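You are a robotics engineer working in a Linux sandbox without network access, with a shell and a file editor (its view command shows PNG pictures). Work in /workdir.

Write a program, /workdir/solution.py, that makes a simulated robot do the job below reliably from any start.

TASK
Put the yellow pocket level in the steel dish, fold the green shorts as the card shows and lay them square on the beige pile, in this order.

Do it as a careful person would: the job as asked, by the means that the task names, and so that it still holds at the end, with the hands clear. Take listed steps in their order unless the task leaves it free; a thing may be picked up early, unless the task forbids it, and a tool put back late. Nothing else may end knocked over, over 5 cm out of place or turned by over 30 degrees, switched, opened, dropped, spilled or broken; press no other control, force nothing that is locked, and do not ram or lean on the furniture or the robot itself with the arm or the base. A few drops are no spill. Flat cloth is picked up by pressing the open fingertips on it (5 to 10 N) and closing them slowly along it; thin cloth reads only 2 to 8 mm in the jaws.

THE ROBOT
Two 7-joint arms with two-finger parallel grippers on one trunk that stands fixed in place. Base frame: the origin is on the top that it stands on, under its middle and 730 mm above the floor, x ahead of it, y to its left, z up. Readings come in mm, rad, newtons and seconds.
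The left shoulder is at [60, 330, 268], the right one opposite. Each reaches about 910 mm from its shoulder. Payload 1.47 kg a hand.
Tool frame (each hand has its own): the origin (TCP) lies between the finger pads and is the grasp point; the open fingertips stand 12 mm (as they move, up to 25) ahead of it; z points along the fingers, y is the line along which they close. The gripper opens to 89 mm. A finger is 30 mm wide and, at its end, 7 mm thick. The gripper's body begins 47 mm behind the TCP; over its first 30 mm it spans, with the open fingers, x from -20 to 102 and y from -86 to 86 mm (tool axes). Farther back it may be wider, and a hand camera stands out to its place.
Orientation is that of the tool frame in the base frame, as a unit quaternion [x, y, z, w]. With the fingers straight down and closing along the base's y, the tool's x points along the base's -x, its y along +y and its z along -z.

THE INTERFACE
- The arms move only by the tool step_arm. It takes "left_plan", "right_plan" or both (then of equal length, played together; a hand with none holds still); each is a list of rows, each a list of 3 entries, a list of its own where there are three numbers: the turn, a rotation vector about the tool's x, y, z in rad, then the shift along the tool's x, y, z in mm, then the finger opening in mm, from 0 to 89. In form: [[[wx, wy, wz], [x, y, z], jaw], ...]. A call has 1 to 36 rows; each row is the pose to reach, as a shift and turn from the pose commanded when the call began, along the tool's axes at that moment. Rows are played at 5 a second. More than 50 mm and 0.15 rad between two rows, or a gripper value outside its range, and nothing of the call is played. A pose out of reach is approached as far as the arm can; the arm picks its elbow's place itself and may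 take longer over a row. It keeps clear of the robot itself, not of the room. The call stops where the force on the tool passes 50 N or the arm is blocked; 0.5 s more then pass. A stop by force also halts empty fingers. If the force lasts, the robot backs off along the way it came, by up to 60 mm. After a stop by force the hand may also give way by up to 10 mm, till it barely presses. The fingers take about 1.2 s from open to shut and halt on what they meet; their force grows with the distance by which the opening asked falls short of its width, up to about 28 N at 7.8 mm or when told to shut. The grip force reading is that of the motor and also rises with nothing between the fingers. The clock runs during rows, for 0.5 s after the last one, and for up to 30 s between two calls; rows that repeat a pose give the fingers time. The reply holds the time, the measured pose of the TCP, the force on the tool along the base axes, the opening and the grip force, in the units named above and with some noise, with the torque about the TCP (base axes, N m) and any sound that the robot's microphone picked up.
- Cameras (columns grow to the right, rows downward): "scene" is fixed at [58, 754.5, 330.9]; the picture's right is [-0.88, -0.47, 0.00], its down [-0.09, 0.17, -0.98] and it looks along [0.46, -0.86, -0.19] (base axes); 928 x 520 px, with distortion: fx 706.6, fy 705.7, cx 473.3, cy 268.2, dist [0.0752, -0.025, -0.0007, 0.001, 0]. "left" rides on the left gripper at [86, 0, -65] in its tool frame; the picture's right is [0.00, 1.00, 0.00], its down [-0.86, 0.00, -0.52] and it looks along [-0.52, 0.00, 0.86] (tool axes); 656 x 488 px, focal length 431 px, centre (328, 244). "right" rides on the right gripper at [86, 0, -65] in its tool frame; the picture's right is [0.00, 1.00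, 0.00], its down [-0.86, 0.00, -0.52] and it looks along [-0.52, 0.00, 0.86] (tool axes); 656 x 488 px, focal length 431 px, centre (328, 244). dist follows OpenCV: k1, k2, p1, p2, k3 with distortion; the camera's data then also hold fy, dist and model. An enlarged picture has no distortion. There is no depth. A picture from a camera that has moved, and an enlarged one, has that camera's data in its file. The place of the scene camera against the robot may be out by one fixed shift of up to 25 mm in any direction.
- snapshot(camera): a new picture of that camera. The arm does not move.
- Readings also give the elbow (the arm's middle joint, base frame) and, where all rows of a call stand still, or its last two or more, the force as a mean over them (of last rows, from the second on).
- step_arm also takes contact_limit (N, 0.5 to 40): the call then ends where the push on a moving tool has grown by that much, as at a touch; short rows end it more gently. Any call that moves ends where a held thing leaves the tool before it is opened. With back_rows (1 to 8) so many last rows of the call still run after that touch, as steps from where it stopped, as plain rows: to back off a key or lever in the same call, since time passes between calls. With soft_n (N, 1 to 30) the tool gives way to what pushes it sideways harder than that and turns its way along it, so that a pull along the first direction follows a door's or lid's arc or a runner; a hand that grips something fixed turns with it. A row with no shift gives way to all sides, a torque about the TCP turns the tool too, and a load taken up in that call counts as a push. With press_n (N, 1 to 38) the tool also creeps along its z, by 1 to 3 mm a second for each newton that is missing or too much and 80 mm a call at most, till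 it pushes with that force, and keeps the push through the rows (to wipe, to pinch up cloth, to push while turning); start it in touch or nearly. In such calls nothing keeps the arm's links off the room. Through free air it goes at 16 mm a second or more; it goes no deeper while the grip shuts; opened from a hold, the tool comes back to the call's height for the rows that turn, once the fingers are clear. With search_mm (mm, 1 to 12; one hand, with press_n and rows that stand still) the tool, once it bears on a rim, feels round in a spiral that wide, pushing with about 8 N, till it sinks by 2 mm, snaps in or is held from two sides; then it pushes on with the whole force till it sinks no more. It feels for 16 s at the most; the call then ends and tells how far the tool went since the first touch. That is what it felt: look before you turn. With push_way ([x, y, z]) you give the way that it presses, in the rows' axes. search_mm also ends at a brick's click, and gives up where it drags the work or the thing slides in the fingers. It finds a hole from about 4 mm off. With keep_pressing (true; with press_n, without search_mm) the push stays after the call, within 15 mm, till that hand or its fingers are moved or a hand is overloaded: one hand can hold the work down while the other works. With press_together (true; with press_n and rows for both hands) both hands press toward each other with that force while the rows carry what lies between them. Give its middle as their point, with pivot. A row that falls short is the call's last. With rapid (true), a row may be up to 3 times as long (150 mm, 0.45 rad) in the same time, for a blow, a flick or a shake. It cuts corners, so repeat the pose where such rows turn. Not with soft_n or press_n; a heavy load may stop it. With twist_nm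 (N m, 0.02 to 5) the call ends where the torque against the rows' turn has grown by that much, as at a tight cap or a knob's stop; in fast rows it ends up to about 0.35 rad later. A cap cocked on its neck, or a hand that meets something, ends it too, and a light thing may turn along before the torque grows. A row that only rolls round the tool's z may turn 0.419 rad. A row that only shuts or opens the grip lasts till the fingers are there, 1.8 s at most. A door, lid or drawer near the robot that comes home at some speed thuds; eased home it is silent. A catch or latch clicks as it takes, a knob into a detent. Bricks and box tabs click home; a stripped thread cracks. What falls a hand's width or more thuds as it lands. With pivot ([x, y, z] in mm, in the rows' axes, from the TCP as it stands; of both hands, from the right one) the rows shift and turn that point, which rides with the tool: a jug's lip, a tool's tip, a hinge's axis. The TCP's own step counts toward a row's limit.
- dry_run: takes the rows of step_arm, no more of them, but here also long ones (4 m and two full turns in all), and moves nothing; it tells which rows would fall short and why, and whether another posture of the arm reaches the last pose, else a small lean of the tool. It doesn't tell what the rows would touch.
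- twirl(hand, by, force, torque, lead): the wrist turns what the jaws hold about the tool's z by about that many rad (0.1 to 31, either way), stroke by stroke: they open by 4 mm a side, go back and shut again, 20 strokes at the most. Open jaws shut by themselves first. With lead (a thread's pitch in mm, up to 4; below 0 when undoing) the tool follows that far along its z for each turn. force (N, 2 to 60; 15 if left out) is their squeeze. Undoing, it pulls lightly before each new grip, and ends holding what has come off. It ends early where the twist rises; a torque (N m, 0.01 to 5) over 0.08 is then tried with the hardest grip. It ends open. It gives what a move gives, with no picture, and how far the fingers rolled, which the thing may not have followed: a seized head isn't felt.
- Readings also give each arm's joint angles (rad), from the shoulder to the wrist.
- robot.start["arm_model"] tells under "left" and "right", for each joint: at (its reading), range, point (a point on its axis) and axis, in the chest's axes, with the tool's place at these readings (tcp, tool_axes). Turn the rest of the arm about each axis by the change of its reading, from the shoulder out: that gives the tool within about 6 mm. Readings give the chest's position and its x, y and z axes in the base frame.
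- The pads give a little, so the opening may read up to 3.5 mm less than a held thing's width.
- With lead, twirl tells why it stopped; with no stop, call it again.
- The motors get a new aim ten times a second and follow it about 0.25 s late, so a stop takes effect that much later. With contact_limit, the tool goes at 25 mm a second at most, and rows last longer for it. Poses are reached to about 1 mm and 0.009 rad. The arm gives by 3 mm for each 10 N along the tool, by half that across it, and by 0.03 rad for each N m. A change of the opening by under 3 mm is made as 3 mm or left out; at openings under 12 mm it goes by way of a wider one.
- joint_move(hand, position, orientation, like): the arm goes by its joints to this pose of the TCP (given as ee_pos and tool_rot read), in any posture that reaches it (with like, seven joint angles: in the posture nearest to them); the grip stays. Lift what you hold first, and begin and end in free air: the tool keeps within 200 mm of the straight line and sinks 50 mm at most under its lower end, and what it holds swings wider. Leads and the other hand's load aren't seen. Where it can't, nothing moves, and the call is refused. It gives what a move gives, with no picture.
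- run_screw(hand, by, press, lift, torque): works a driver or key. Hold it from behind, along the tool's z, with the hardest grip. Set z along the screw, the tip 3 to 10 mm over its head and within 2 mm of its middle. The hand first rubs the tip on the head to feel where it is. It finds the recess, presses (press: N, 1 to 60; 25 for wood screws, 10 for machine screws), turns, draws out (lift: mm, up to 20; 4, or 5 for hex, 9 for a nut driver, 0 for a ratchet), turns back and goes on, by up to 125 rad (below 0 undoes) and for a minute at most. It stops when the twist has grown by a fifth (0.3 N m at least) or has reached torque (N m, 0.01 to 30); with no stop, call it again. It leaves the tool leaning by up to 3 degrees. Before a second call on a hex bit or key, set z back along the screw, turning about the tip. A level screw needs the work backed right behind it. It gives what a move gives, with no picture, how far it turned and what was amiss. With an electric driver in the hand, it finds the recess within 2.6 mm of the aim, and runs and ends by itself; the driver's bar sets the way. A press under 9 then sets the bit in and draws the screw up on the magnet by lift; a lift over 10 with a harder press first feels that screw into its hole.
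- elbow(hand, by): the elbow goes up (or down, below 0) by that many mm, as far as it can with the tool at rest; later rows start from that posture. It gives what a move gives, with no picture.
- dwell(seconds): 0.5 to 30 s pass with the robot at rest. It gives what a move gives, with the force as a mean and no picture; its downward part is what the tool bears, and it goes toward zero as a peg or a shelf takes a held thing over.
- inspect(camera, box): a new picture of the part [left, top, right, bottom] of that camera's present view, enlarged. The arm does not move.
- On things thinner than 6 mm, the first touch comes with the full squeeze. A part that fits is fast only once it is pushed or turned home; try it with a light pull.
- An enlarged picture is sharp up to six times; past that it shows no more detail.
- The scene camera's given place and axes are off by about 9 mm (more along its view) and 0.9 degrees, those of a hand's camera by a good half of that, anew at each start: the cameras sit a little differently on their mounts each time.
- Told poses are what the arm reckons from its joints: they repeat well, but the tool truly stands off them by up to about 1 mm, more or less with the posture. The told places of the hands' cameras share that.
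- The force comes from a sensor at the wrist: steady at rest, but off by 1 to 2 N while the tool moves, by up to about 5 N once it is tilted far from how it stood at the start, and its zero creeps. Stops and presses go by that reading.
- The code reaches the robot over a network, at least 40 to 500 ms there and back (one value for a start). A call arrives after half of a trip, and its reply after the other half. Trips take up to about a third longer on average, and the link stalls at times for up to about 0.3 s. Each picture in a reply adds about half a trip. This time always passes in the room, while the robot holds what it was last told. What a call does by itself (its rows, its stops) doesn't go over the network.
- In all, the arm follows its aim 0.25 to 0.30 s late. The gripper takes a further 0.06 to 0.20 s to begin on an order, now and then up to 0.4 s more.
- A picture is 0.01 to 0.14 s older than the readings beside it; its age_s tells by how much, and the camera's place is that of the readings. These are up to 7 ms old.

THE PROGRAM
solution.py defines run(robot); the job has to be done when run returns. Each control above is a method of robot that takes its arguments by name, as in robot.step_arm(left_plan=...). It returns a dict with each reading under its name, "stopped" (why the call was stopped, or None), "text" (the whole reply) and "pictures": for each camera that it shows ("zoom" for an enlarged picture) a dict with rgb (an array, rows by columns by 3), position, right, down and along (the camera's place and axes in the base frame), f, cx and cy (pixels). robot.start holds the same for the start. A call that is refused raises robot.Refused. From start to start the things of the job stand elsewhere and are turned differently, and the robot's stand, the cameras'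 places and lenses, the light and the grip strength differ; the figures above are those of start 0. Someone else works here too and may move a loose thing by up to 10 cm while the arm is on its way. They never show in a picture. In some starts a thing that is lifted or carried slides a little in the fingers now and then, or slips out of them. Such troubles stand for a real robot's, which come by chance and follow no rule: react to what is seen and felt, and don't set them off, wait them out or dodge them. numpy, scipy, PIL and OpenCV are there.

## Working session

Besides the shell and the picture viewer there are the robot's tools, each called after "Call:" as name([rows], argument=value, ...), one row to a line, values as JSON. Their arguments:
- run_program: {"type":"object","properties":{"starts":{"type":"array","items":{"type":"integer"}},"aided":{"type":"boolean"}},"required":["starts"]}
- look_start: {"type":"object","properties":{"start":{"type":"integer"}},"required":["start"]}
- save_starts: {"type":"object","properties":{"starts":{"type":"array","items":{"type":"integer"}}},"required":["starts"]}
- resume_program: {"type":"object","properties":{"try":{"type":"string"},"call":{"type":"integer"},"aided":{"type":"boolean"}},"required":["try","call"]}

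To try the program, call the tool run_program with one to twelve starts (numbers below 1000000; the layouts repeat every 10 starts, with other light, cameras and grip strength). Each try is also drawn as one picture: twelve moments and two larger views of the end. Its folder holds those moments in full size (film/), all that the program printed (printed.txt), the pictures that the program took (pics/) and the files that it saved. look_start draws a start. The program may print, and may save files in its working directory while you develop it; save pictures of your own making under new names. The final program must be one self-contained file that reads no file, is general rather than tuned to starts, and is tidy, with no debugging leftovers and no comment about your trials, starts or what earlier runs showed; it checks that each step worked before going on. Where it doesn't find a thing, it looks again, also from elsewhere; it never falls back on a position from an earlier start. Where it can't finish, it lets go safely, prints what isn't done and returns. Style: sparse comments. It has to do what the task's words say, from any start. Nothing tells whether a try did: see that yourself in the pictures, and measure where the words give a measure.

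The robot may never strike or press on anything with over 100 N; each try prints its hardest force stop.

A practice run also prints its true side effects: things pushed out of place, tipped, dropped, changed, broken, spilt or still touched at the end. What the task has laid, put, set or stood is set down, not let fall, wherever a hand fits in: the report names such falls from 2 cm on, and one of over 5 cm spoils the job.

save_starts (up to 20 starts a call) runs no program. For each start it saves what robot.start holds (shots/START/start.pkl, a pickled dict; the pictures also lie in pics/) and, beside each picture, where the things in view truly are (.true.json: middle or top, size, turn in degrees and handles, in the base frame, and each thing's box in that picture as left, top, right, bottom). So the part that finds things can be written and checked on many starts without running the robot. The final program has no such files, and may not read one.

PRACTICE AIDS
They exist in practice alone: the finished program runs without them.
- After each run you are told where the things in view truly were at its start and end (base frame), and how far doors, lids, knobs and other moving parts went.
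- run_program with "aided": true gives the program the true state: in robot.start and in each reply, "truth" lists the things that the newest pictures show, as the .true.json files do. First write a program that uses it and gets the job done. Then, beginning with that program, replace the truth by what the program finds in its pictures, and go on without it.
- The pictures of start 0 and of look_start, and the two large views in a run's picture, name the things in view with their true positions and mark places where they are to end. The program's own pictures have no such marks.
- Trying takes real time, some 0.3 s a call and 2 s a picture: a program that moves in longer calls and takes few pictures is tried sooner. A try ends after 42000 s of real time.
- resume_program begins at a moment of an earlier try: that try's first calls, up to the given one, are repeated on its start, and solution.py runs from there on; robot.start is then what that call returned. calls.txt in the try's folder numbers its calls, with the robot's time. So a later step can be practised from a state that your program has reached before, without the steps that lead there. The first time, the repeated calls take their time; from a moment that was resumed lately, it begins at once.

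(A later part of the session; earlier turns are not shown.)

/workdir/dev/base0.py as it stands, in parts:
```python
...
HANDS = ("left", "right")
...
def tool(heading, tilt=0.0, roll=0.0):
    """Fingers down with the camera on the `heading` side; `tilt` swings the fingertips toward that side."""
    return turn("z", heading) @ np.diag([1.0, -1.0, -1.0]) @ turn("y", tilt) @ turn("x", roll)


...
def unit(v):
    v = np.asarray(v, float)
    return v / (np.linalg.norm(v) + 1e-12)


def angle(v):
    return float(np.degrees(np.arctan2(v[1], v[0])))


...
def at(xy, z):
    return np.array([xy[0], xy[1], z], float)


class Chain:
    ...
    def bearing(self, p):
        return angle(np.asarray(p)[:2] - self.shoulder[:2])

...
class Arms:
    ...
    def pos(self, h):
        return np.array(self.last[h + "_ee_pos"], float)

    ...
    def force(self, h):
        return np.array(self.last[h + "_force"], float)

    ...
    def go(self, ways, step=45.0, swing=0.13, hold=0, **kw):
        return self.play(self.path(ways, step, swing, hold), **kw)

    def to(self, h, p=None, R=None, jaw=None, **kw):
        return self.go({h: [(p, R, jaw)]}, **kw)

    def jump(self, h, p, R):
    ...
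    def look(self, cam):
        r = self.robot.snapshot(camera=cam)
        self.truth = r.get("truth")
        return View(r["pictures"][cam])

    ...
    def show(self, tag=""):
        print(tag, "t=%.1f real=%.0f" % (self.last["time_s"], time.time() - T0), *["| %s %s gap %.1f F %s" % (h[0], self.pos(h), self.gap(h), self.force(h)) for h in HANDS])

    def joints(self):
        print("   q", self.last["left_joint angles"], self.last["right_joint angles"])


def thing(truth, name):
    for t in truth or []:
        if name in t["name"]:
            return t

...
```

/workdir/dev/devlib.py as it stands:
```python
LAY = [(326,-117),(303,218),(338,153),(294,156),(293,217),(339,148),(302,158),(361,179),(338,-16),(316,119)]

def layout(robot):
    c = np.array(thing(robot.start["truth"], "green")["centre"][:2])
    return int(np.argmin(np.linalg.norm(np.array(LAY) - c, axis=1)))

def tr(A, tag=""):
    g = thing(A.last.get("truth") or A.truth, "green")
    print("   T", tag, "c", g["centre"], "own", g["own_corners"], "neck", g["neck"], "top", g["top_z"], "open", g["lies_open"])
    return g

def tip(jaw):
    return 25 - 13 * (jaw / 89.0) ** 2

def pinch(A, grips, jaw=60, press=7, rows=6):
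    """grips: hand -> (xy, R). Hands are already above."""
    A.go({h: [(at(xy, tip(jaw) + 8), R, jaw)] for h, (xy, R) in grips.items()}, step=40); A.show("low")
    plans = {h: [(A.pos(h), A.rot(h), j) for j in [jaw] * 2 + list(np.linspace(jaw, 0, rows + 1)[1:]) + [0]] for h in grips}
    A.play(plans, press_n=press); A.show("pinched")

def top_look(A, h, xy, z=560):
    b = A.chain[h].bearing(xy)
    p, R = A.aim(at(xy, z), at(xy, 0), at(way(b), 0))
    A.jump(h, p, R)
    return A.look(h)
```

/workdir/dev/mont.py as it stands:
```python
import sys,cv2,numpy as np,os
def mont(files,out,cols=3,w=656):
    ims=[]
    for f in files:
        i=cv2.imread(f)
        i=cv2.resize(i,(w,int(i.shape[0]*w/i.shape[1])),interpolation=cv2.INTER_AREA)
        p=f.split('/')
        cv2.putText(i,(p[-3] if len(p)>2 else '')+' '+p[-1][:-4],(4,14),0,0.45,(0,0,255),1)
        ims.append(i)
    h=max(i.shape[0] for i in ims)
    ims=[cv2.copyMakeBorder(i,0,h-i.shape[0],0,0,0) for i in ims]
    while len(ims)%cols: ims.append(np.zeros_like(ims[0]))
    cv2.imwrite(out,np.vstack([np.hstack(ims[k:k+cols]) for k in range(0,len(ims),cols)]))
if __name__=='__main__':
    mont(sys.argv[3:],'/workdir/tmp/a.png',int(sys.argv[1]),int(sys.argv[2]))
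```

View /workdir/tmp/a.png

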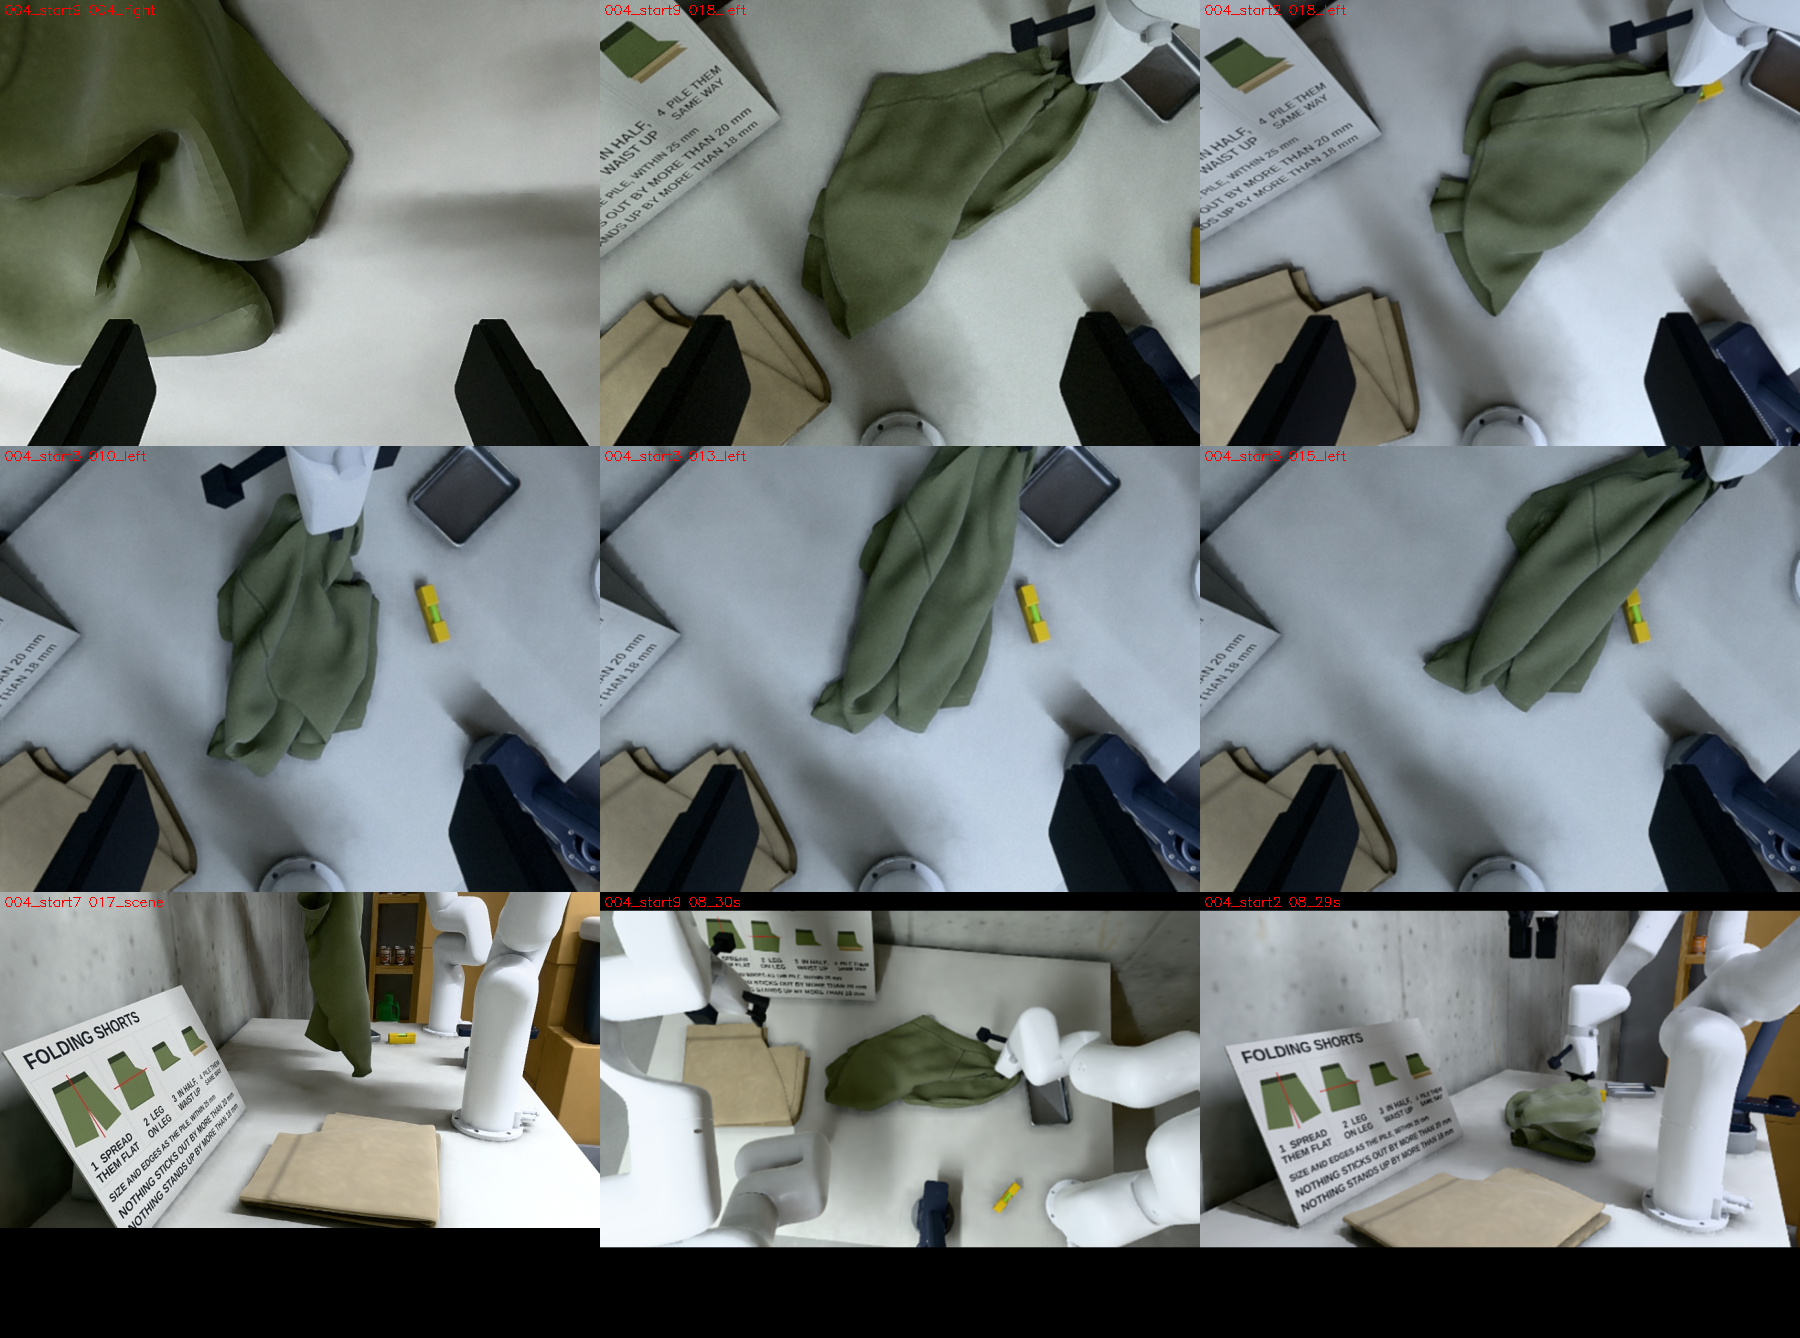

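```bash
cd /workdir/dev && cat >> devlib.py <<'EOF'

import builtins
_log = open("log.txt", "w")
def print(*a):
    builtins.print(*a, file=_log, flush=True)

def near(A, h, xy, heading, period=180):
    """The equivalent heading that is nearest to the arm's bearing."""
    b = A.chain[h].bearing(xy)
    return b + (heading - b + period / 2) % period - period / 2

def level_aided(A, truth):
    lv, dish = thing(truth, "level"), thing(truth, "dish")
    p = np.array(lv["centre"][:2]); d = np.array((dish.get("top") or dish["centre"])[:2])
    R = tool(near(A, "right", p, lv["yaw"]))
    if not A.jump("right", at(p, 200), R):
        R = tool(near(A, "right", p, lv["yaw"]) + 180); A.jump("right", at(p, 200), R)
    A.look("right"); lv = thing(A.truth, "level"); p = np.array(lv["centre"][:2])
    A.go({"right": [(at(p, 80), R, 45), (at(p, 31), R, 45)]}, hold=1)
    A.to("right", jaw=8); A.show("level")
    A.to("right", at(p, 200))
    R = tool(near(A, "right", d, dish["yaw"] + 90))
    A.jump("right", at(d, 200), R)
    A.go({"right": [(at(d, 60),), (at(d, 36),)]}, hold=1)
    A.to("right", jaw=35); A.to("right", at(d, 200), jaw=60); A.show("level placed")

def quick_pinch(A, grips, jaw=60, sink=1.0, rows=6):
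    ways = {h: [(at(xy, tip(jaw) + 20), R, jaw)] + [(at(xy, tip(jaw) - sink), R, jaw)] * 2 for h, (xy, R) in grips.items()}
    A.go(ways); A.show("low")
    A.go({h: [(at(xy, tip(j) - sink), R, j) for j in list(np.linspace(jaw, 0, rows + 1)[1:]) + [0]] for h, (xy, R) in grips.items()}); A.show("pinched")
EOF
cat > e4.py <<'EOF'

def run(robot):
    A = Arms(robot)
    k = layout(robot)
    print("layout", k)
    A.jump("left", [300, 400, 400], tool(0))
    level_aided(A, robot.start["truth"])
    g = thing(robot.start["truth"], "green")
    c = np.array(g["centre"]); W1 = np.array(g["own_corners"][2])
    out = unit((W1 - c)[:2])
    P = pinch if k in (9, 2, 1, 7) else quick_pinch
    sink = {3: 0, 4: -2, 5: -3, 6: -4}.get(k, 0)
    kw = {} if P is pinch else {"sink": sink}
    g1 = W1[:2]
    h1 = near(A, "right", g1, angle(out) + 90)
    R1 = tool(h1)
    A.jump("right", at(g1, 150), R1); A.joints()
    P(A, {"right": (g1, R1)}, **kw)
    y0 = c[1]
    hd = {9: 60, 2: 30, 1: 0, 7: 90}.get(k, h1)
    top = [340, min(y0 + 30, 100), 640]
    A.go({"right": [(at(g1, 100), R1), (top, tool(hd, 35))]}, step=48, hold=1); A.show("up"); A.joints()
    A.go({"right": [([350, y0 + 60, 480], tool(hd, 25)), ([350, y0 - 100, 200], tool(hd, 10)), ([350, y0 - 260, 70], tool(hd, 0))]}, step=48, hold=1); A.show("laid")
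    top_look(A, "left", np.array([350, y0])); g = tr(A)
    W2 = np.array(g["own_corners"][3]); W1 = A.pos("right"); H = np.array(g["own_corners"][0])
    along = unit((W2 - W1)[:2])
    down = np.array([-along[1], along[0]]); down *= np.sign(down @ (H - W2)[:2])
    g2 = W2[:2] - along * 15 + down * 10
    R2 = tool(angle(along))
    if not A.jump("left", at(g2, 150), R2): return
    A.joints(); A.look("left")
    P(A, {"left": (g2, R2)}, **kw)
    d0 = np.linalg.norm(A.pos("left") - A.pos("right")); print("d0", d0)
    yc = y0 - 70
    hr = hd - angle(along) + 90
    hr = 0 if hr < 90 else 180
    RL, RR = tool(90), tool(0)
    def both(x, z, w):
        return (at([x, yc + w / 2], z), RL), (at([x, yc - w / 2], z), RR)
    l, r = both(330, 530, 250)
    A.go({"left": [(A.pos("left") + [0, 0, 80],), l], "right": [(A.pos("right") + [0, 0, 80],), r]}, step=48, hold=1); A.show("up2"); A.joints()
    w = 250
    while w < 400:
        w += 15
        l, r = both(330, 530, w)
        A.go({"left": [l], "right": [r]}); A.show("w %d" % w)
        if (A.force("right")[1] - A.force("left")[1]) / 2 > 2.5: break
    A.look("left"); tr(A); A.look("scene")
    if k in (9, 3, 1, 6):
        seq = [both(200, 500, w), both(200, 400, w), both(400, 150, w), both(560, 45, w)]
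    else:
        seq = [both(500, 480, w), both(500, 400, w), both(300, 150, w), both(170, 45, w)]
    A.go({"left": [s[0] for s in seq], "right": [s[1] for s in seq]}, step=48); A.show("laid2"); A.joints()
    A.go({h: [(None, None, 45), (None, None, 45), (A.pos(h) + [0, 0, 150], None, 60)] for h in HANDS}); A.show("free")
    A.jump("right", [300, -400, 400], tool(0)); A.show()
    top_look(A, "left", np.array([370, yc]), 650); g = tr(A); A.show()
    A.last = robot.dwell(seconds=2); A.show()
    A.last = robot.dwell(seconds=2); A.show()
EOF
cat base0.py model.py devlib.py e4.py > ../solution.py
```

```text
(no output)
```

Call:
run_program(starts=[1,2,3,4,5,6,7,9], aided=true)

```text
start 1: the program ran to its end; ended at 74 s after 41 calls; force stops 1, the hardest at 321 N; side effects: none; picture: runs/005_start1/film.png
truly, at the start (base frame, mm): yellow pocket level middle [373.0, -72.0, 16.0], turned -42.0 degrees; steel dish top [140.0, -160.0, 4.0], turned -80.0 degrees; green work shorts middle [303.0, 218.0, 27.0], its own corners (two of the hem, then the upper outer ends) [[271.0, 243.0, 1.0], [242.0, 140.0, 1.0], [433.0, 172.0, 2.0], [341.0, 286.0, 1.0]], the middle of its top edge [395.0, 318.0, 1.0], 24% lying open; folding card middle [542.0, 535.0, 130.0], turned -85.0 degrees; steel dish middle [140.0, -160.0, 10.0], turned -80.0 degrees
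truly, at the end (base frame, mm): yellow pocket level middle [139.0, -160.0, 20.0], turned 10.0 degrees; steel dish top [140.0, -160.0, 4.0], turned -80.0 degrees; green work shorts middle [373.0, 113.0, 11.0], its own corners (two of the hem, then the upper outer ends) [[512.0, 363.0, 35.0], [145.0, -18.0, 2.0], [535.0, -62.0, 1.0], [317.0, 69.0, 5.0]], the middle of its top edge [352.0, -9.0, 3.0], 55% lying open

start 2: the program ran to its end; ended at 73 s after 32 calls; force stops 0; side effects: none; picture: runs/005_start2/film.png
truly, at the start (base frame, mm): yellow pocket level middle [344.0, -123.0, 16.0], turned -94.0 degrees; steel dish top [266.0, -310.0, 4.0], turned -64.0 degrees; green work shorts middle [338.0, 153.0, 27.0], its own corners (two of the hem, then the upper outer ends) [[308.0, 180.0, 1.0], [273.0, 79.0, 1.0], [465.0, 99.0, 2.0], [381.0, 219.0, 1.0]], the middle of its top edge [436.0, 248.0, 1.0], 24% lying open; steel dish middle [266.0, -310.0, 10.0], turned -64.0 degrees; folding card middle [626.0, 422.0, 130.0], turned -94.0 degrees
truly, at the end (base frame, mm): yellow pocket level middle [268.0, -309.0, 20.0], turned -155.0 degrees; steel dish top [266.0, -310.0, 4.0], turned -64.0 degrees; green work shorts middle [306.0, 116.0, 12.0], its own corners (two of the hem, then the upper outer ends) [[495.0, 288.0, 2.0], [506.0, -69.0, 2.0], [189.0, -58.0, 21.0], [231.0, 231.0, 18.0]], the middle of its top edge [216.0, 106.0, 8.0], 63% lying open; steel dish middle [266.0, -310.0, 10.0], turned -64.0 degrees

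start 3: the program ran to its end; ended at 75 s after 32 calls; force stops 0; side effects: none; picture: runs/005_start3/film.png
truly, at the start (base frame, mm): yellow pocket level middle [227.0, -83.0, 16.0], turned 154.0 degrees; steel dish top [318.0, -234.0, 4.0], turned -178.0 degrees; green work shorts middle [294.0, 156.0, 27.0], its own corners (two of the hem, then the upper outer ends) [[269.0, 187.0, 1.0], [220.0, 92.0, 1.0], [413.0, 85.0, 2.0], [346.0, 215.0, 1.0]], the middle of its top edge [405.0, 236.0, 1.0], 24% lying open; steel dish middle [318.0, -234.0, 10.0], turned -178.0 degrees; folding card middle [622.0, 508.0, 130.0], turned -87.0 degrees; folded beige shorts middle [355.0, 509.0, 24.0], turned -98.0 degrees; folded beige shorts middle [337.0, 506.0, 8.0], turned -100.0 degrees
truly, at the end (base frame, mm): yellow pocket level middle [153.0, -139.0, 9.0], turned 159.0 degrees; steel dish top [318.0, -234.0, 4.0], turned -178.0 degrees; green work shorts middle [409.0, 127.0, 10.0], its own corners (two of the hem, then the upper outer ends) [[222.0, 262.0, 1.0], [161.0, -39.0, 16.0], [559.0, -34.0, 8.0], [577.0, 229.0, 12.0]], the middle of its top edge [523.0, 122.0, 4.0], 71% lying open; steel dish middle [318.0, -234.0, 10.0], turned -178.0 degrees

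start 4: the program ran to its end; ended at 73 s after 32 calls; force stops 0; side effects: pocket level was dropped, not set down; yellow pocket level was let fall 7 cm into its place; picture: runs/005_start4/film.png
truly, at the start (base frame, mm): yellow pocket level middle [241.0, -124.0, 16.0], turned 55.0 degrees; steel dish top [386.0, -208.0, 4.0], turned -106.0 degrees; green work shorts middle [293.0, 217.0, 27.0], its own corners (two of the hem, then the upper outer ends) [[263.0, 243.0, 1.0], [228.0, 143.0, 1.0], [420.0, 162.0, 2.0], [336.0, 282.0, 1.0]], the middle of its top edge [391.0, 311.0, 1.0], 24% lying open; steel dish middle [386.0, -208.0, 10.0], turned -106.0 degrees; folding card middle [561.0, 528.0, 130.0], turned -87.0 degrees
truly, at the end (base frame, mm): yellow pocket level middle [241.0, -113.0, 16.0], turned 61.0 degrees; steel dish top [386.0, -208.0, 4.0], turned -106.0 degrees; green work shorts middle [468.0, 205.0, 24.0], its own corners (two of the hem, then the upper outer ends) [[432.0, 315.0, 1.0], [473.0, 77.0, 1.0], [535.0, 46.0, 22.0], [502.0, 254.0, 31.0]], the middle of its top edge [535.0, 183.0, 2.0], 22% lying open; steel dish middle [386.0, -208.0, 10.0], turned -106.0 degrees

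start 5: the program ran to its end; ended at 82 s after 32 calls; force stops 0; side effects: none; picture: runs/005_start5/film.png
truly, at the start (base frame, mm): yellow pocket level middle [417.0, -161.0, 16.0], turned 72.0 degrees; steel dish top [186.0, -99.0, 4.0], turned 114.0 degrees; green work shorts middle [339.0, 148.0, 27.0], its own corners (two of the hem, then the upper outer ends) [[314.0, 179.0, 1.0], [264.0, 85.0, 1.0], [458.0, 76.0, 2.0], [392.0, 206.0, 1.0]], the middle of its top edge [451.0, 227.0, 1.0], 24% lying open; steel dish middle [186.0, -99.0, 10.0], turned 114.0 degrees; folding card middle [645.0, 479.0, 130.0], turned -91.0 degrees; folded beige shorts middle [355.0, 545.0, 24.0], turned -73.0 degrees; folded beige shorts middle [338.0, 538.0, 8.0], turned -75.0 degrees
truly, at the end (base frame, mm): yellow pocket level middle [403.0, -200.0, 16.0], turned 73.0 degrees; steel dish top [184.0, -98.0, 4.0], turned 114.0 degrees; green work shorts middle [312.0, 96.0, 11.0], its own corners (two of the hem, then the upper outer ends) [[502.0, 270.0, 2.0], [506.0, -90.0, 2.0], [183.0, -55.0, 41.0], [219.0, 204.0, 10.0]], the middle of its top edge [213.0, 86.0, 6.0], 67% lying open

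start 6: the program ran to its end; ended at 68 s after 32 calls; force stops 0; side effects: none; picture: runs/005_start6/film.png
truly, at the start (base frame, mm): yellow pocket level middle [276.0, -66.0, 16.0], turned -144.0 degrees; steel dish top [323.0, -267.0, 4.0], turned -109.0 degrees; green work shorts middle [302.0, 158.0, 27.0], its own corners (two of the hem, then the upper outer ends) [[271.0, 183.0, 1.0], [240.0, 81.0, 1.0], [432.0, 109.0, 2.0], [342.0, 224.0, 1.0]], the middle of its top edge [396.0, 256.0, 1.0], 24% lying open; steel dish middle [323.0, -267.0, 10.0], turned -109.0 degrees
truly, at the end (base frame, mm): yellow pocket level middle [323.0, -267.0, 20.0], turned 161.0 degrees; steel dish top [323.0, -267.0, 4.0], turned -109.0 degrees; green work shorts middle [413.0, 121.0, 10.0], its own corners (two of the hem, then the upper outer ends) [[192.0, 311.0, 10.0], [171.0, -25.0, 21.0], [578.0, -47.0, 7.0], [579.0, 201.0, 6.0]], the middle of its top edge [530.0, 112.0, 2.0], 73% lying open; steel dish middle [323.0, -267.0, 10.0], turned -109.0 degrees

start 7: the program ran to its end; ended at 80 s after 32 calls; force stops 0; side effects: none; picture: runs/005_start7/film.png
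truly, at the start (base frame, mm): yellow pocket level middle [198.0, -185.0, 16.0], turned -168.0 degrees; steel dish top [330.0, -230.0, 4.0], turned -153.0 degrees; green work shorts middle [361.0, 179.0, 27.0], its own corners (two of the hem, then the upper outer ends) [[331.0, 205.0, 1.0], [298.0, 104.0, 1.0], [490.0, 127.0, 2.0], [403.0, 245.0, 1.0]], the middle of its top edge [457.0, 275.0, 1.0], 24% lying open; steel dish middle [330.0, -230.0, 10.0], turned -153.0 degrees
truly, at the end (base frame, mm): yellow pocket level middle [331.0, -230.0, 20.0], turned 117.0 degrees; steel dish top [330.0, -230.0, 4.0], turned -153.0 degrees; green work shorts middle [278.0, 164.0, 12.0], its own corners (two of the hem, then the upper outer ends) [[437.0, 297.0, 1.0], [245.0, 272.0, 11.0], [142.0, -10.0, 20.0], [154.0, 252.0, 25.0]], the middle of its top edge [198.0, 133.0, 6.0], 50% lying open; steel dish middle [330.0, -230.0, 10.0], turned -153.0 degrees

start 9: the program ran to its end; ended at 75 s after 32 calls; force stops 0; side effects: none; picture: runs/005_start9/film.png
truly, at the start (base frame, mm): yellow pocket level middle [61.0, -172.0, 16.0], turned 145.0 degrees; steel dish top [313.0, -265.0, 4.0], turned -80.0 degrees; green work shorts middle [316.0, 119.0, 27.0], its own corners (two of the hem, then the upper outer ends) [[280.0, 135.0, 1.0], [277.0, 29.0, 1.0], [454.0, 106.0, 2.0], [337.0, 194.0, 1.0]], the middle of its top edge [381.0, 239.0, 1.0], 24% lying open; steel dish middle [313.0, -265.0, 10.0], turned -80.0 degrees; folding card middle [616.0, 419.0, 130.0], turned -86.0 degrees
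truly, at the end (base frame, mm): yellow pocket level middle [61.0, -172.0, 16.0], turned 145.0 degrees; steel dish top [313.0, -265.0, 4.0], turned -80.0 degrees; green work shorts middle [439.0, 110.0, 14.0], its own corners (two of the hem, then the upper outer ends) [[259.0, 239.0, 2.0], [263.0, 75.0, 2.0], [574.0, -82.0, 1.0], [516.0, 172.0, 1.0]], the middle of its top edge [505.0, 69.0, 4.0], 57% lying open; steel dish middle [313.0, -265.0, 10.0], turned -80.0 degrees
```

```bash
cd /workdir/runs; ls; cat 005_start9/log.txt | cut -c1-170
```

```text
002_start9
003_start9
004_start2
004_start3
004_start6
004_start7
004_start9
005_start1
005_start2
005_start3
005_start4
005_start5
005_start6
005_start7
005_start9
layout 9
   !! right hand out of reach, approached as far as the arm can: row 4 (row 4: joint 2, 4 at its end (1 is at the shoulder); short by 13.0 mm and 0.0 rad)
level t=10.0 real=27 | l [299.9 399.9 400. ] gap 88.8 F [ 0.2  0.3 -0.4] | r [  60.3 -169.8   68.8] gap 7.9 F [ 0.2 -0.2  0.1]
level placed t=19.7 real=57 | l [299.9 399.9 400. ] gap 88.8 F [ 0.3  0.4 -0.4] | r [ 313.  -264.5  200.3] gap 60.0 F [ 0.3  0.  -0.4]
   q [-0.253, -0.721, -0.017, 2.152, -0.01, 1.714, -0.267] [0.806, 0.466, 0.037, 1.646, -0.017, 1.031, -0.628]
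low t=23.6 real=85 | l [299.9 399.9 400. ] gap 88.8 F [ 0.2  0.4 -0.4] | r [454.5 105.4  28.5] gap 60.5 F [-0.1  0.1  1.4]
pinched t=27.6 real=201 | l [299.9 399.9 400. ] gap 88.8 F [ 0.2  0.4 -0.6] | r [454.8 108.   31.6] gap 5.5 F [-0.2  1.7  6.9]
up t=31.3 real=297 | l [299.9 399.9 400. ] gap 88.8 F [ 0.2  0.4 -0.4] | r [341.   99.  635.9] gap 2.9 F [ 0.1 -0.1 -2.3]
   q [-0.253, -0.721, -0.017, 2.152, -0.01, 1.714, -0.267] [0.768, -0.009, 0.199, 1.07, 0.051, 1.48, -0.07]
laid t=35.4 real=391 | l [299.9 399.9 400. ] gap 88.8 F [ 0.4  0.5 -0.6] | r [ 352.2 -139.8   68.9] gap 2.9 F [0.4 0.6 0.1]
   T  c [342.0, 74.0, 24.0] own [[317.0, 140.0, 1.0], [264.0, 166.0, 22.0], [360.0, -143.0, 36.0], [421.0, 61.0, 12.0]] neck [357.0, -13.0, 3.0] top 74.0 open 0.31
   q [0.634, 0.024, 0.045, 2.25, 0.002, 0.871, 1.915] [0.648, -0.098, -0.072, 2.681, -0.014, 0.548, -0.456]
low t=42.3 real=549 | l [408.   49.7  30.3] gap 61.2 F [-1.3  0.5  7.6] | r [ 352.2 -139.1   69.3] gap 2.9 F [0.5 0.7 0. ]
pinched t=51.3 real=856 | l [408.   49.3  34.9] gap 6.5 F [-0.7 -0.8  7.1] | r [ 352.2 -139.1   69.3] gap 2.9 F [0.5 0.7 0.1]
d0 199.4782193624156
up2 t=54.6 real=967 | l [331.2 165.7 526.7] gap 5.3 F [  0.5 -13.7  -2.9] | r [329.2 -69.5 531. ] gap 3.1 F [-0.3 14.   0.1]
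   q [0.52, -0.309, 0.014, 1.459, 0.009, 1.995, 2.1] [0.506, -0.117, 0.22, 1.257, 0.04, 1.998, 0.73]
w 265 t=55.7 real=993 | l [329.1 172.1 530.3] gap 5.3 F [  1.4 -32.3  -3.5] | r [326.9 -75.  530.6] gap 4.1 F [-0.8 32.1  0.5]
   T  c [324.0, 137.0, 388.0] own [[284.0, 224.0, 138.0], [318.0, 124.0, 170.0], [331.0, -74.0, 486.0], [380.0, 166.0, 439.0]] neck [336.0, 114.0, 441.0] top 534.0 open 0
laid2 t=60.2 real=1106 | l [561.4 190.5  50.5] gap 4.1 F [  0.8 -30.   -0.5] | r [562.7 -93.8  51. ] gap 4.3 F [-1.6 29.7  1. ]
   q [0.38, 0.421, -0.113, 2.046, 0.082, 0.672, 1.78] [0.358, 0.515, 0.087, 1.888, -0.056, 0.737, 0.466]
   !! left hand out of reach, approached as far as the arm can: row 1 (row 1: the arm can't take that pose from this posture; short by 0.0 mm and 0.087 rad)
free t=63.8 real=1174 | l [559.9 166.1  52.5] gap 44.9 F [0.5 0.2 0. ] | r [ 566.9 -120.6   44.4] gap 45.1 F [0.2 0.2 0.2]
 t=66.1 real=1192 | l [559.7 165.9  52.4] gap 44.9 F [0.5 0.4 0. ] | r [ 299.9 -399.6  399.4] gap 45.1 F [0.3 0.  0.3]
   T  c [439.0, 110.0, 14.0] own [[259.0, 239.0, 2.0], [263.0, 75.0, 2.0], [574.0, -82.0, 1.0], [516.0, 172.0, 1.0]] neck [505.0, 69.0, 4.0] top 60.0 open 0.57
 t=69.0 real=1199 | l [340.1  76.2 550.4] gap 44.9 F [ 0.   0.4 -0.4] | r [ 299.8 -399.5  399.3] gap 45.1 F [0.3 0.  0.3]
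 t=71.8 real=1203 | l [340.5  75.8 549.9] gap 44.9 F [ 0.   0.5 -0.6] | r [ 299.8 -399.5  399.3] gap 45.1 F [0.4 0.1 0.2]
 t=74.4 real=1207 | l [340.5  75.8 549.9] gap 44.9 F [ 0.1  0.2 -0.5] | r [ 299.8 -399.5  399.3] gap 45.1 F [0.3 0.  0.2]
```

```bash
cd /workdir/runs; for s in 1 2 3 4 5 6 7; do echo "== $s"; grep -E "^(level t|low|pinched|d0|up2|w |laid2)|!!|stopped|refused" 005_start$s/log.txt | sed -E 's/real=[0-9]+//; s/  +/ /g; s/out of reach, approached as far as the arm can//' | cut -c1-135 | awk '/^w /{w=$0;next} {if(w){print w;w=""} print}' ; done | head -90; python3 /workdir/dev/mont.py 3 600 $(for s in 1 2 3 4 5 6 7 9; do ls 005_start$s/pics/*left.png | tail -1; done)
```

```text
== 1
level t=11.6 | l [299.9 399.9 399.4] gap 88.8 F [ 0.2 -0.1 0.2] | r [372.5 -72.3 31.2] gap 18.0 F [ 0.2 -0.1 0.1]
low t=24.9 | l [299.9 399.9 399.4] gap 88.8 F [0.2 0.1 0.1] | r [433.2 171.5 29.5] gap 59.5 F [ 0.1 -0.1 1.3]
pinched t=29.1 | l [299.9 399.9 399.4] gap 88.8 F [ 0.3 -0.1 0.1] | r [432.5 173.8 31. ] gap 7.5 F [-1.4 1.1 6.8]
 !! right hand : row 14 (row 14: the arm is stretched; short by 24.0 mm and 0.052 rad)
 !! right hand : row 1 (row 1: the arm is stretched; short by 22.0 mm and 0.017 rad)
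low t=39.7 | l [409.3 54.2 27.8] gap 59.5 F [0.1 0.2 1.8] | r [345.9 119.3 589.1] gap 3.5 F [ 0.2 -1.3 -4.3]
pinched t=43.8 | l [410.1 53.6 28.5] gap 8.8 F [-0.4 0. 7.1] | r [345.8 119.2 589.6] gap 3.5 F [ 0.2 -1.2 -3.9]
d0 568.5693097591533
 !! right hand : row 1 (row 1: the arm is stretched; short by 39.0 mm and 0.0 rad)
up2 t=44.8 | l [409.5 54. 64.5] gap 3.5 F [ 0. 0.4 -0.2] | r [345.9 118.8 590.7] gap 3.5 F [ 0.2 -0.8 -1.7]
w 400 t=56.5 | l [330.5 347.9 530. ] gap 3.5 F [ 0.2 -0.7 -1.2] | r [329.5 -51.9 529.6] gap 3.5 F [ 0.3 0.6 -1.7]
 stopped: stopped in row 17 (left hand): the force on the tool passed its limit at 321 N (the readings are from after the stop); the co
laid2 t=60.9 | l [530.6 347.9 68. ] gap 3.5 F [-4. -0.1 4.3] | r [529.6 -54.3 61.3] gap 3.5 F [ 0.2 -1.1 -1.8]
== 2
level t=10.1 | l [299.7 400.5 400. ] gap 88.8 F [ 0.2 -0.2 -0.1] | r [ 343.3 -123.4 30.8] gap 18.1 F [ 0. -0.2 -0.3]
low t=22.3 | l [300.2 399.6 399.9] gap 88.8 F [ 0.2 -0.1 0.1] | r [465.4 98.1 27.8] gap 59.6 F [ 0.3 -0.2 1.8]
pinched t=27.2 | l [300.2 399.6 399.9] gap 88.8 F [ 0.2 -0.1 0. ] | r [465.6 100.1 30.5] gap 4.1 F [-0.2 1.5 6. ]
low t=42.1 | l [426.3 109.2 28.5] gap 60.1 F [0.3 0.2 2.6] | r [ 349.9 -106.5 70.2] gap 3.6 F [ 0.3 0.2 -0.4]
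pinched t=46.6 | l [428. 107.9 30.6] gap 6.0 F [ 0.5 -1. 7.4] | r [ 349.9 -106.5 70.2] gap 3.6 F [ 0.2 0.2 -0.4]
d0 231.5925948729795
up2 t=49.9 | l [327.7 206.8 525.5] gap 5.6 F [ 0.5 -4.7 -1.8] | r [330.8 -38.9 529.2] gap 4.1 F [-0.6 4.4 -0.6]
w 265 t=50.9 | l [329.5 210.6 529.5] gap 5.2 F [ 0.4 -13.5 -1.8] | r [328.3 -44.8 530.7] gap 4.1 F [-0.5 12.9 -0.6]
 !! left hand : row 17 (row 17: joint 4, 7 at its end (1 is at the shoulder); short by 22.0 mm and 0.0 rad)
laid2 t=57.0 | l [188.3 215.8 60.3] gap 4.8 F [ 0. -17.5 -1.3] | r [176.7 -46.8 50.5] gap 4.1 F [ 0.8 17.5 1.1]
== 3
level t=12.8 | l [300.3 400.1 399.7] gap 88.7 F [ 0.1 -0.1 -0.2] | r [225.9 -83.1 31.7] gap 8.2 F [-0.3 -0.2 0. ]
low t=27.6 | l [300.3 400.1 399.7] gap 88.7 F [ 0.1 -0.1 -0.3] | r [414.2 87. 24.1] gap 60.9 F [-1.7 0.4 8. ]
pinched t=31.0 | l [300.2 400.1 399.7] gap 88.7 F [-0.1 -0.1 0. ] | r [413.4 87.6 29.3] gap 6.5 F [-2.3 1.6 14.2]
low t=46.4 | l [399.3 108.6 24.1] gap 61.5 F [-2.1 0.8 10.5] | r [ 349.7 -102.5 70. ] gap 6.5 F [-0.2 0.8 -0.3]
pinched t=49.6 | l [399.7 107. 28.7] gap 10.9 F [-3.5 0.3 17.6] | r [ 349.6 -102.5 70. ] gap 6.5 F [-0.2 0.6 -0.2]
d0 219.33068640753396
up2 t=53.0 | l [328. 208.1 520.7] gap 8.2 F [ 0.7 -9.4 -1.7] | r [329. -35.3 530.9] gap 6.5 F [-0.4 9.3 -0.6]
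w 265 t=54.0 | l [330. 213.8 529.7] gap 7.5 F [ 1.1 -19.2 -1.8] | r [328.8 -41.6 529.9] gap 7.1 F [-0.9 19.4 -0.7]
laid2 t=58.9 | l [558.8 221.1 47.8] gap 7.5 F [ 0.8 -20.7 -0.2] | r [561.5 -48.5 49.7] gap 5.4 F [-1.9 20.4 0.2]
== 4
level t=11.2 | l [299.8 400.1 399.8] gap 88.7 F [ 0.3 -0.1 0.3] | r [ 241.8 -123.2 31. ] gap 18.0 F [ 0. 0.1 -0.2]
 stopped: stopped in row 4 (right hand): the held thing left the tool; the commanded pose is now the measured one
low t=25.4 | l [299.8 400.1 399.8] gap 88.7 F [ 0.3 -0.1 0.4] | r [421.6 163.5 25. ] gap 60.5 F [-0.7 -0.6 5.7]
pinched t=29.3 | l [299.7 400.1 399.9] gap 88.7 F [ 0.2 -0.1 0.5] | r [419. 164.6 29.5] gap 7.1 F [-1.6 0.8 8.8]
low t=45.6 | l [394.1 179.3 24.2] gap 62.0 F [-2.1 -0.5 10.4] | r [350.5 -39.4 69.4] gap 6.5 F [ 0.2 0.7 -0.2]
pinched t=49.8 | l [394.6 178.5 30.3] gap 9.3 F [-0.5 -0.1 15.2] | r [350.5 -39.3 69.5] gap 6.5 F [ 0.2 0.7 -0.2]
d0 225.6508143127341
up2 t=53.2 | l [328.9 269.8 522.7] gap 8.4 F [ 0.8 -6.1 -1.3] | r [330.6 24.1 530.3] gap 6.5 F [-0.3 5.2 -0.8]
w 265 t=54.2 | l [329.8 275. 529.8] gap 8.1 F [ 0.6 -15.6 -1.8] | r [327.6 18.4 530. ] gap 6.8 F [-0.4 15.3 -0.3]
 !! right hand : row 3 (row 3: the arm is stretched; short by 5.0 mm and 0.0 rad)
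laid2 t=56.8 | l [457.4 276.5 492.5] gap 7.1 F [ 0.9 -17. -1.9] | r [452.1 15.3 492.2] gap 5.9 F [-0.4 16.4 -0.4]
 !! right hand : row 3 (row 3: the arm is stretched; short by 39.0 mm and 0.035 rad)
== 5
level t=15.6 | l [299.9 399.8 400.3] gap 88.8 F [ 0.1 -0.1 0.1] | r [ 418.4 -159.7 33.5] gap 30.5 F [0.1 0.2 4.6]
low t=30.5 | l [299.9 399.8 400.4] gap 88.8 F [0. 0.1 0.1] | r [458.4 77.5 25.7] gap 59.9 F [-1.5 -0.2 6.6]
pinched t=34.0 | l [299.9 399.8 400.4] gap 88.8 F [0.1 0. 0.1] | r [458.1 77.5 30.9] gap 7.3 F [-2.2 0.5 9.9]
low t=50.6 | l [389.4 100.9 26.5] gap 61.3 F [-1.3 1.9 9.7] | r [ 349.8 -111.4 70. ] gap 5.9 F [-0.2 0.5 -0.6]
pinched t=54.1 | l [387.9 100.8 30.6] gap 10.4 F [-3.2 0.8 14.5] | r [ 349.8 -111.4 70. ] gap 5.9 F [-0.1 0.4 -0.6]
d0 219.1638884488044
up2 t=57.6 | l [326.2 197.3 522.9] gap 7.6 F [ 0.7 -11.1 -1.5] | r [327. -44. 531.] gap 5.9 F [-1. 11.1 -1.2]
w 265 t=58.6 | l [329.6 206.8 530.2] gap 7.3 F [ 0.6 -18.6 -1.5] | r [328.7 -50.4 530.6] gap 6.4 F [-1. 19.1 -0.8]
 !! left hand : row 17 (row 17: joint 4, 7 at its end (1 is at the shoulder); short by 22.0 mm and 0.0 rad)
laid2 t=64.9 | l [190.4 220.9 59.6] gap 5.9 F [ 0.1 -8.3 -0.3] | r [177.7 -60.6 53.2] gap 5.9 F [ 4.5 5.5 12.1]
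== 6
level t=10.6 | l [300.2 400. 400. ] gap 88.8 F [ 0.1 -0.2 0.2] | r [275.3 -65.8 31. ] gap 18.1 F [0. 0. 0.3]
low t=22.8 | l [300.2 400. 400. ] gap 88.8 F [ 0.1 -0.2 0.1] | r [433.1 109.8 25.9] gap 60.5 F [-0.5 -0.6 4.6]
pinched t=26.1 | l [300.2 400. 400. ] gap 88.8 F [ 0. -0.2 0. ] | r [431.6 110.3 31. ] gap 7.6 F [-1.4 1.1 6.4]
low t=42.1 | l [404.6 94.1 27.4] gap 51.7 F [-0.7 0.2 9.6] | r [ 351.6 -101.1 70.1] gap 5.7 F [-0.2 0.6 -0.3]
pinched t=45.5 | l [403.4 94. 30. ] gap 8.4 F [ 0. -1. 10.4] | r [ 351.7 -101.1 70.2] gap 5.7 F [ 0. 0.4 -0.1]
d0 205.79829931270083
up2 t=48.8 | l [330.4 207.4 524.6] gap 8.0 F [ 0.7 -12.8 -1.5] | r [329.3 -32.6 530.9] gap 6.1 F [-0.1 13.1 -0.8]
w 265 t=49.8 | l [329.3 215.5 530.7] gap 8.0 F [ 1.4 -23.5 -1.7] | r [327.5 -38.9 530.1] gap 6.1 F [-1.5 23.9 -0.7]
laid2 t=54.2 | l [559.4 224.4 47.6] gap 8.0 F [ 1.9 -28.3 0.4] | r [562.5 -45.8 51.5] gap 7.1 F [-2.2 28.1 -0.3]
 !! left hand : row 1 (row 1: the arm can't take that pose from this posture; short by 0.0 mm and 0.087 rad)
== 7
level t=12.9 | l [299.9 400. 399.9] gap 89.0 F [ 0. 0.1 -0.2] | r [ 198. -183.9 30.8] gap 17.9 F [0.2 0. 0.2]
low t=27.2 | l [299.8 400.1 400. ] gap 89.0 F [-0.1 0.1 -0.1] | r [490.5 125.8 27.6] gap 59.5 F [0.2 0.2 2. ]
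pinched t=32.0 | l [299.9 400. 400. ] gap 89.0 F [ 0.1 0.2 -0.1] | r [491.6 128.2 29.3] gap 3.5 F [0. 1.4 6.2]
low t=47.4 | l [428.1 145.1 28.5] gap 60.2 F [-0.9 0.1 2.8] | r [352.4 -78.8 69.8] gap 3.5 F [-0.1 0.6 -0.1]
pinched t=51.8 | l [429.8 144.8 33.5] gap 7.0 F [ 0.5 -0.8 6.9] | r [352.4 -78.9 69.7] gap 3.5 F [-0.1 0.4 0. ]
d0 239.46375508623433
up2 t=55.8 | l [332.6 233.7 527.5] gap 5.1 F [-0.1 -0.8 -1.8] | r [331. -16.8 530. ] gap 3.2 F [ 0. 1.3 -1.1]
w 265 t=56.8 | l [330.3 240.1 529.5] gap 5.1 F [ 0.3 -4.5 -1.8] | r [329.5 -22.9 530.5] gap 3.5 F [-0.3 3.7 -0.2]
 !! left hand : row 17 (row 17: joint 2, 4 at its end (1 is at the shoulder); short by 33.0 mm and 0.0 rad)
laid2 t=64.0 | l [195.6 241.3 65.8] gap 5.1 F [-0.1 -2.7 -0.9] | r [169.2 -23.5 47.1] gap 3.2 F [1.3 2.8 0.8]
```

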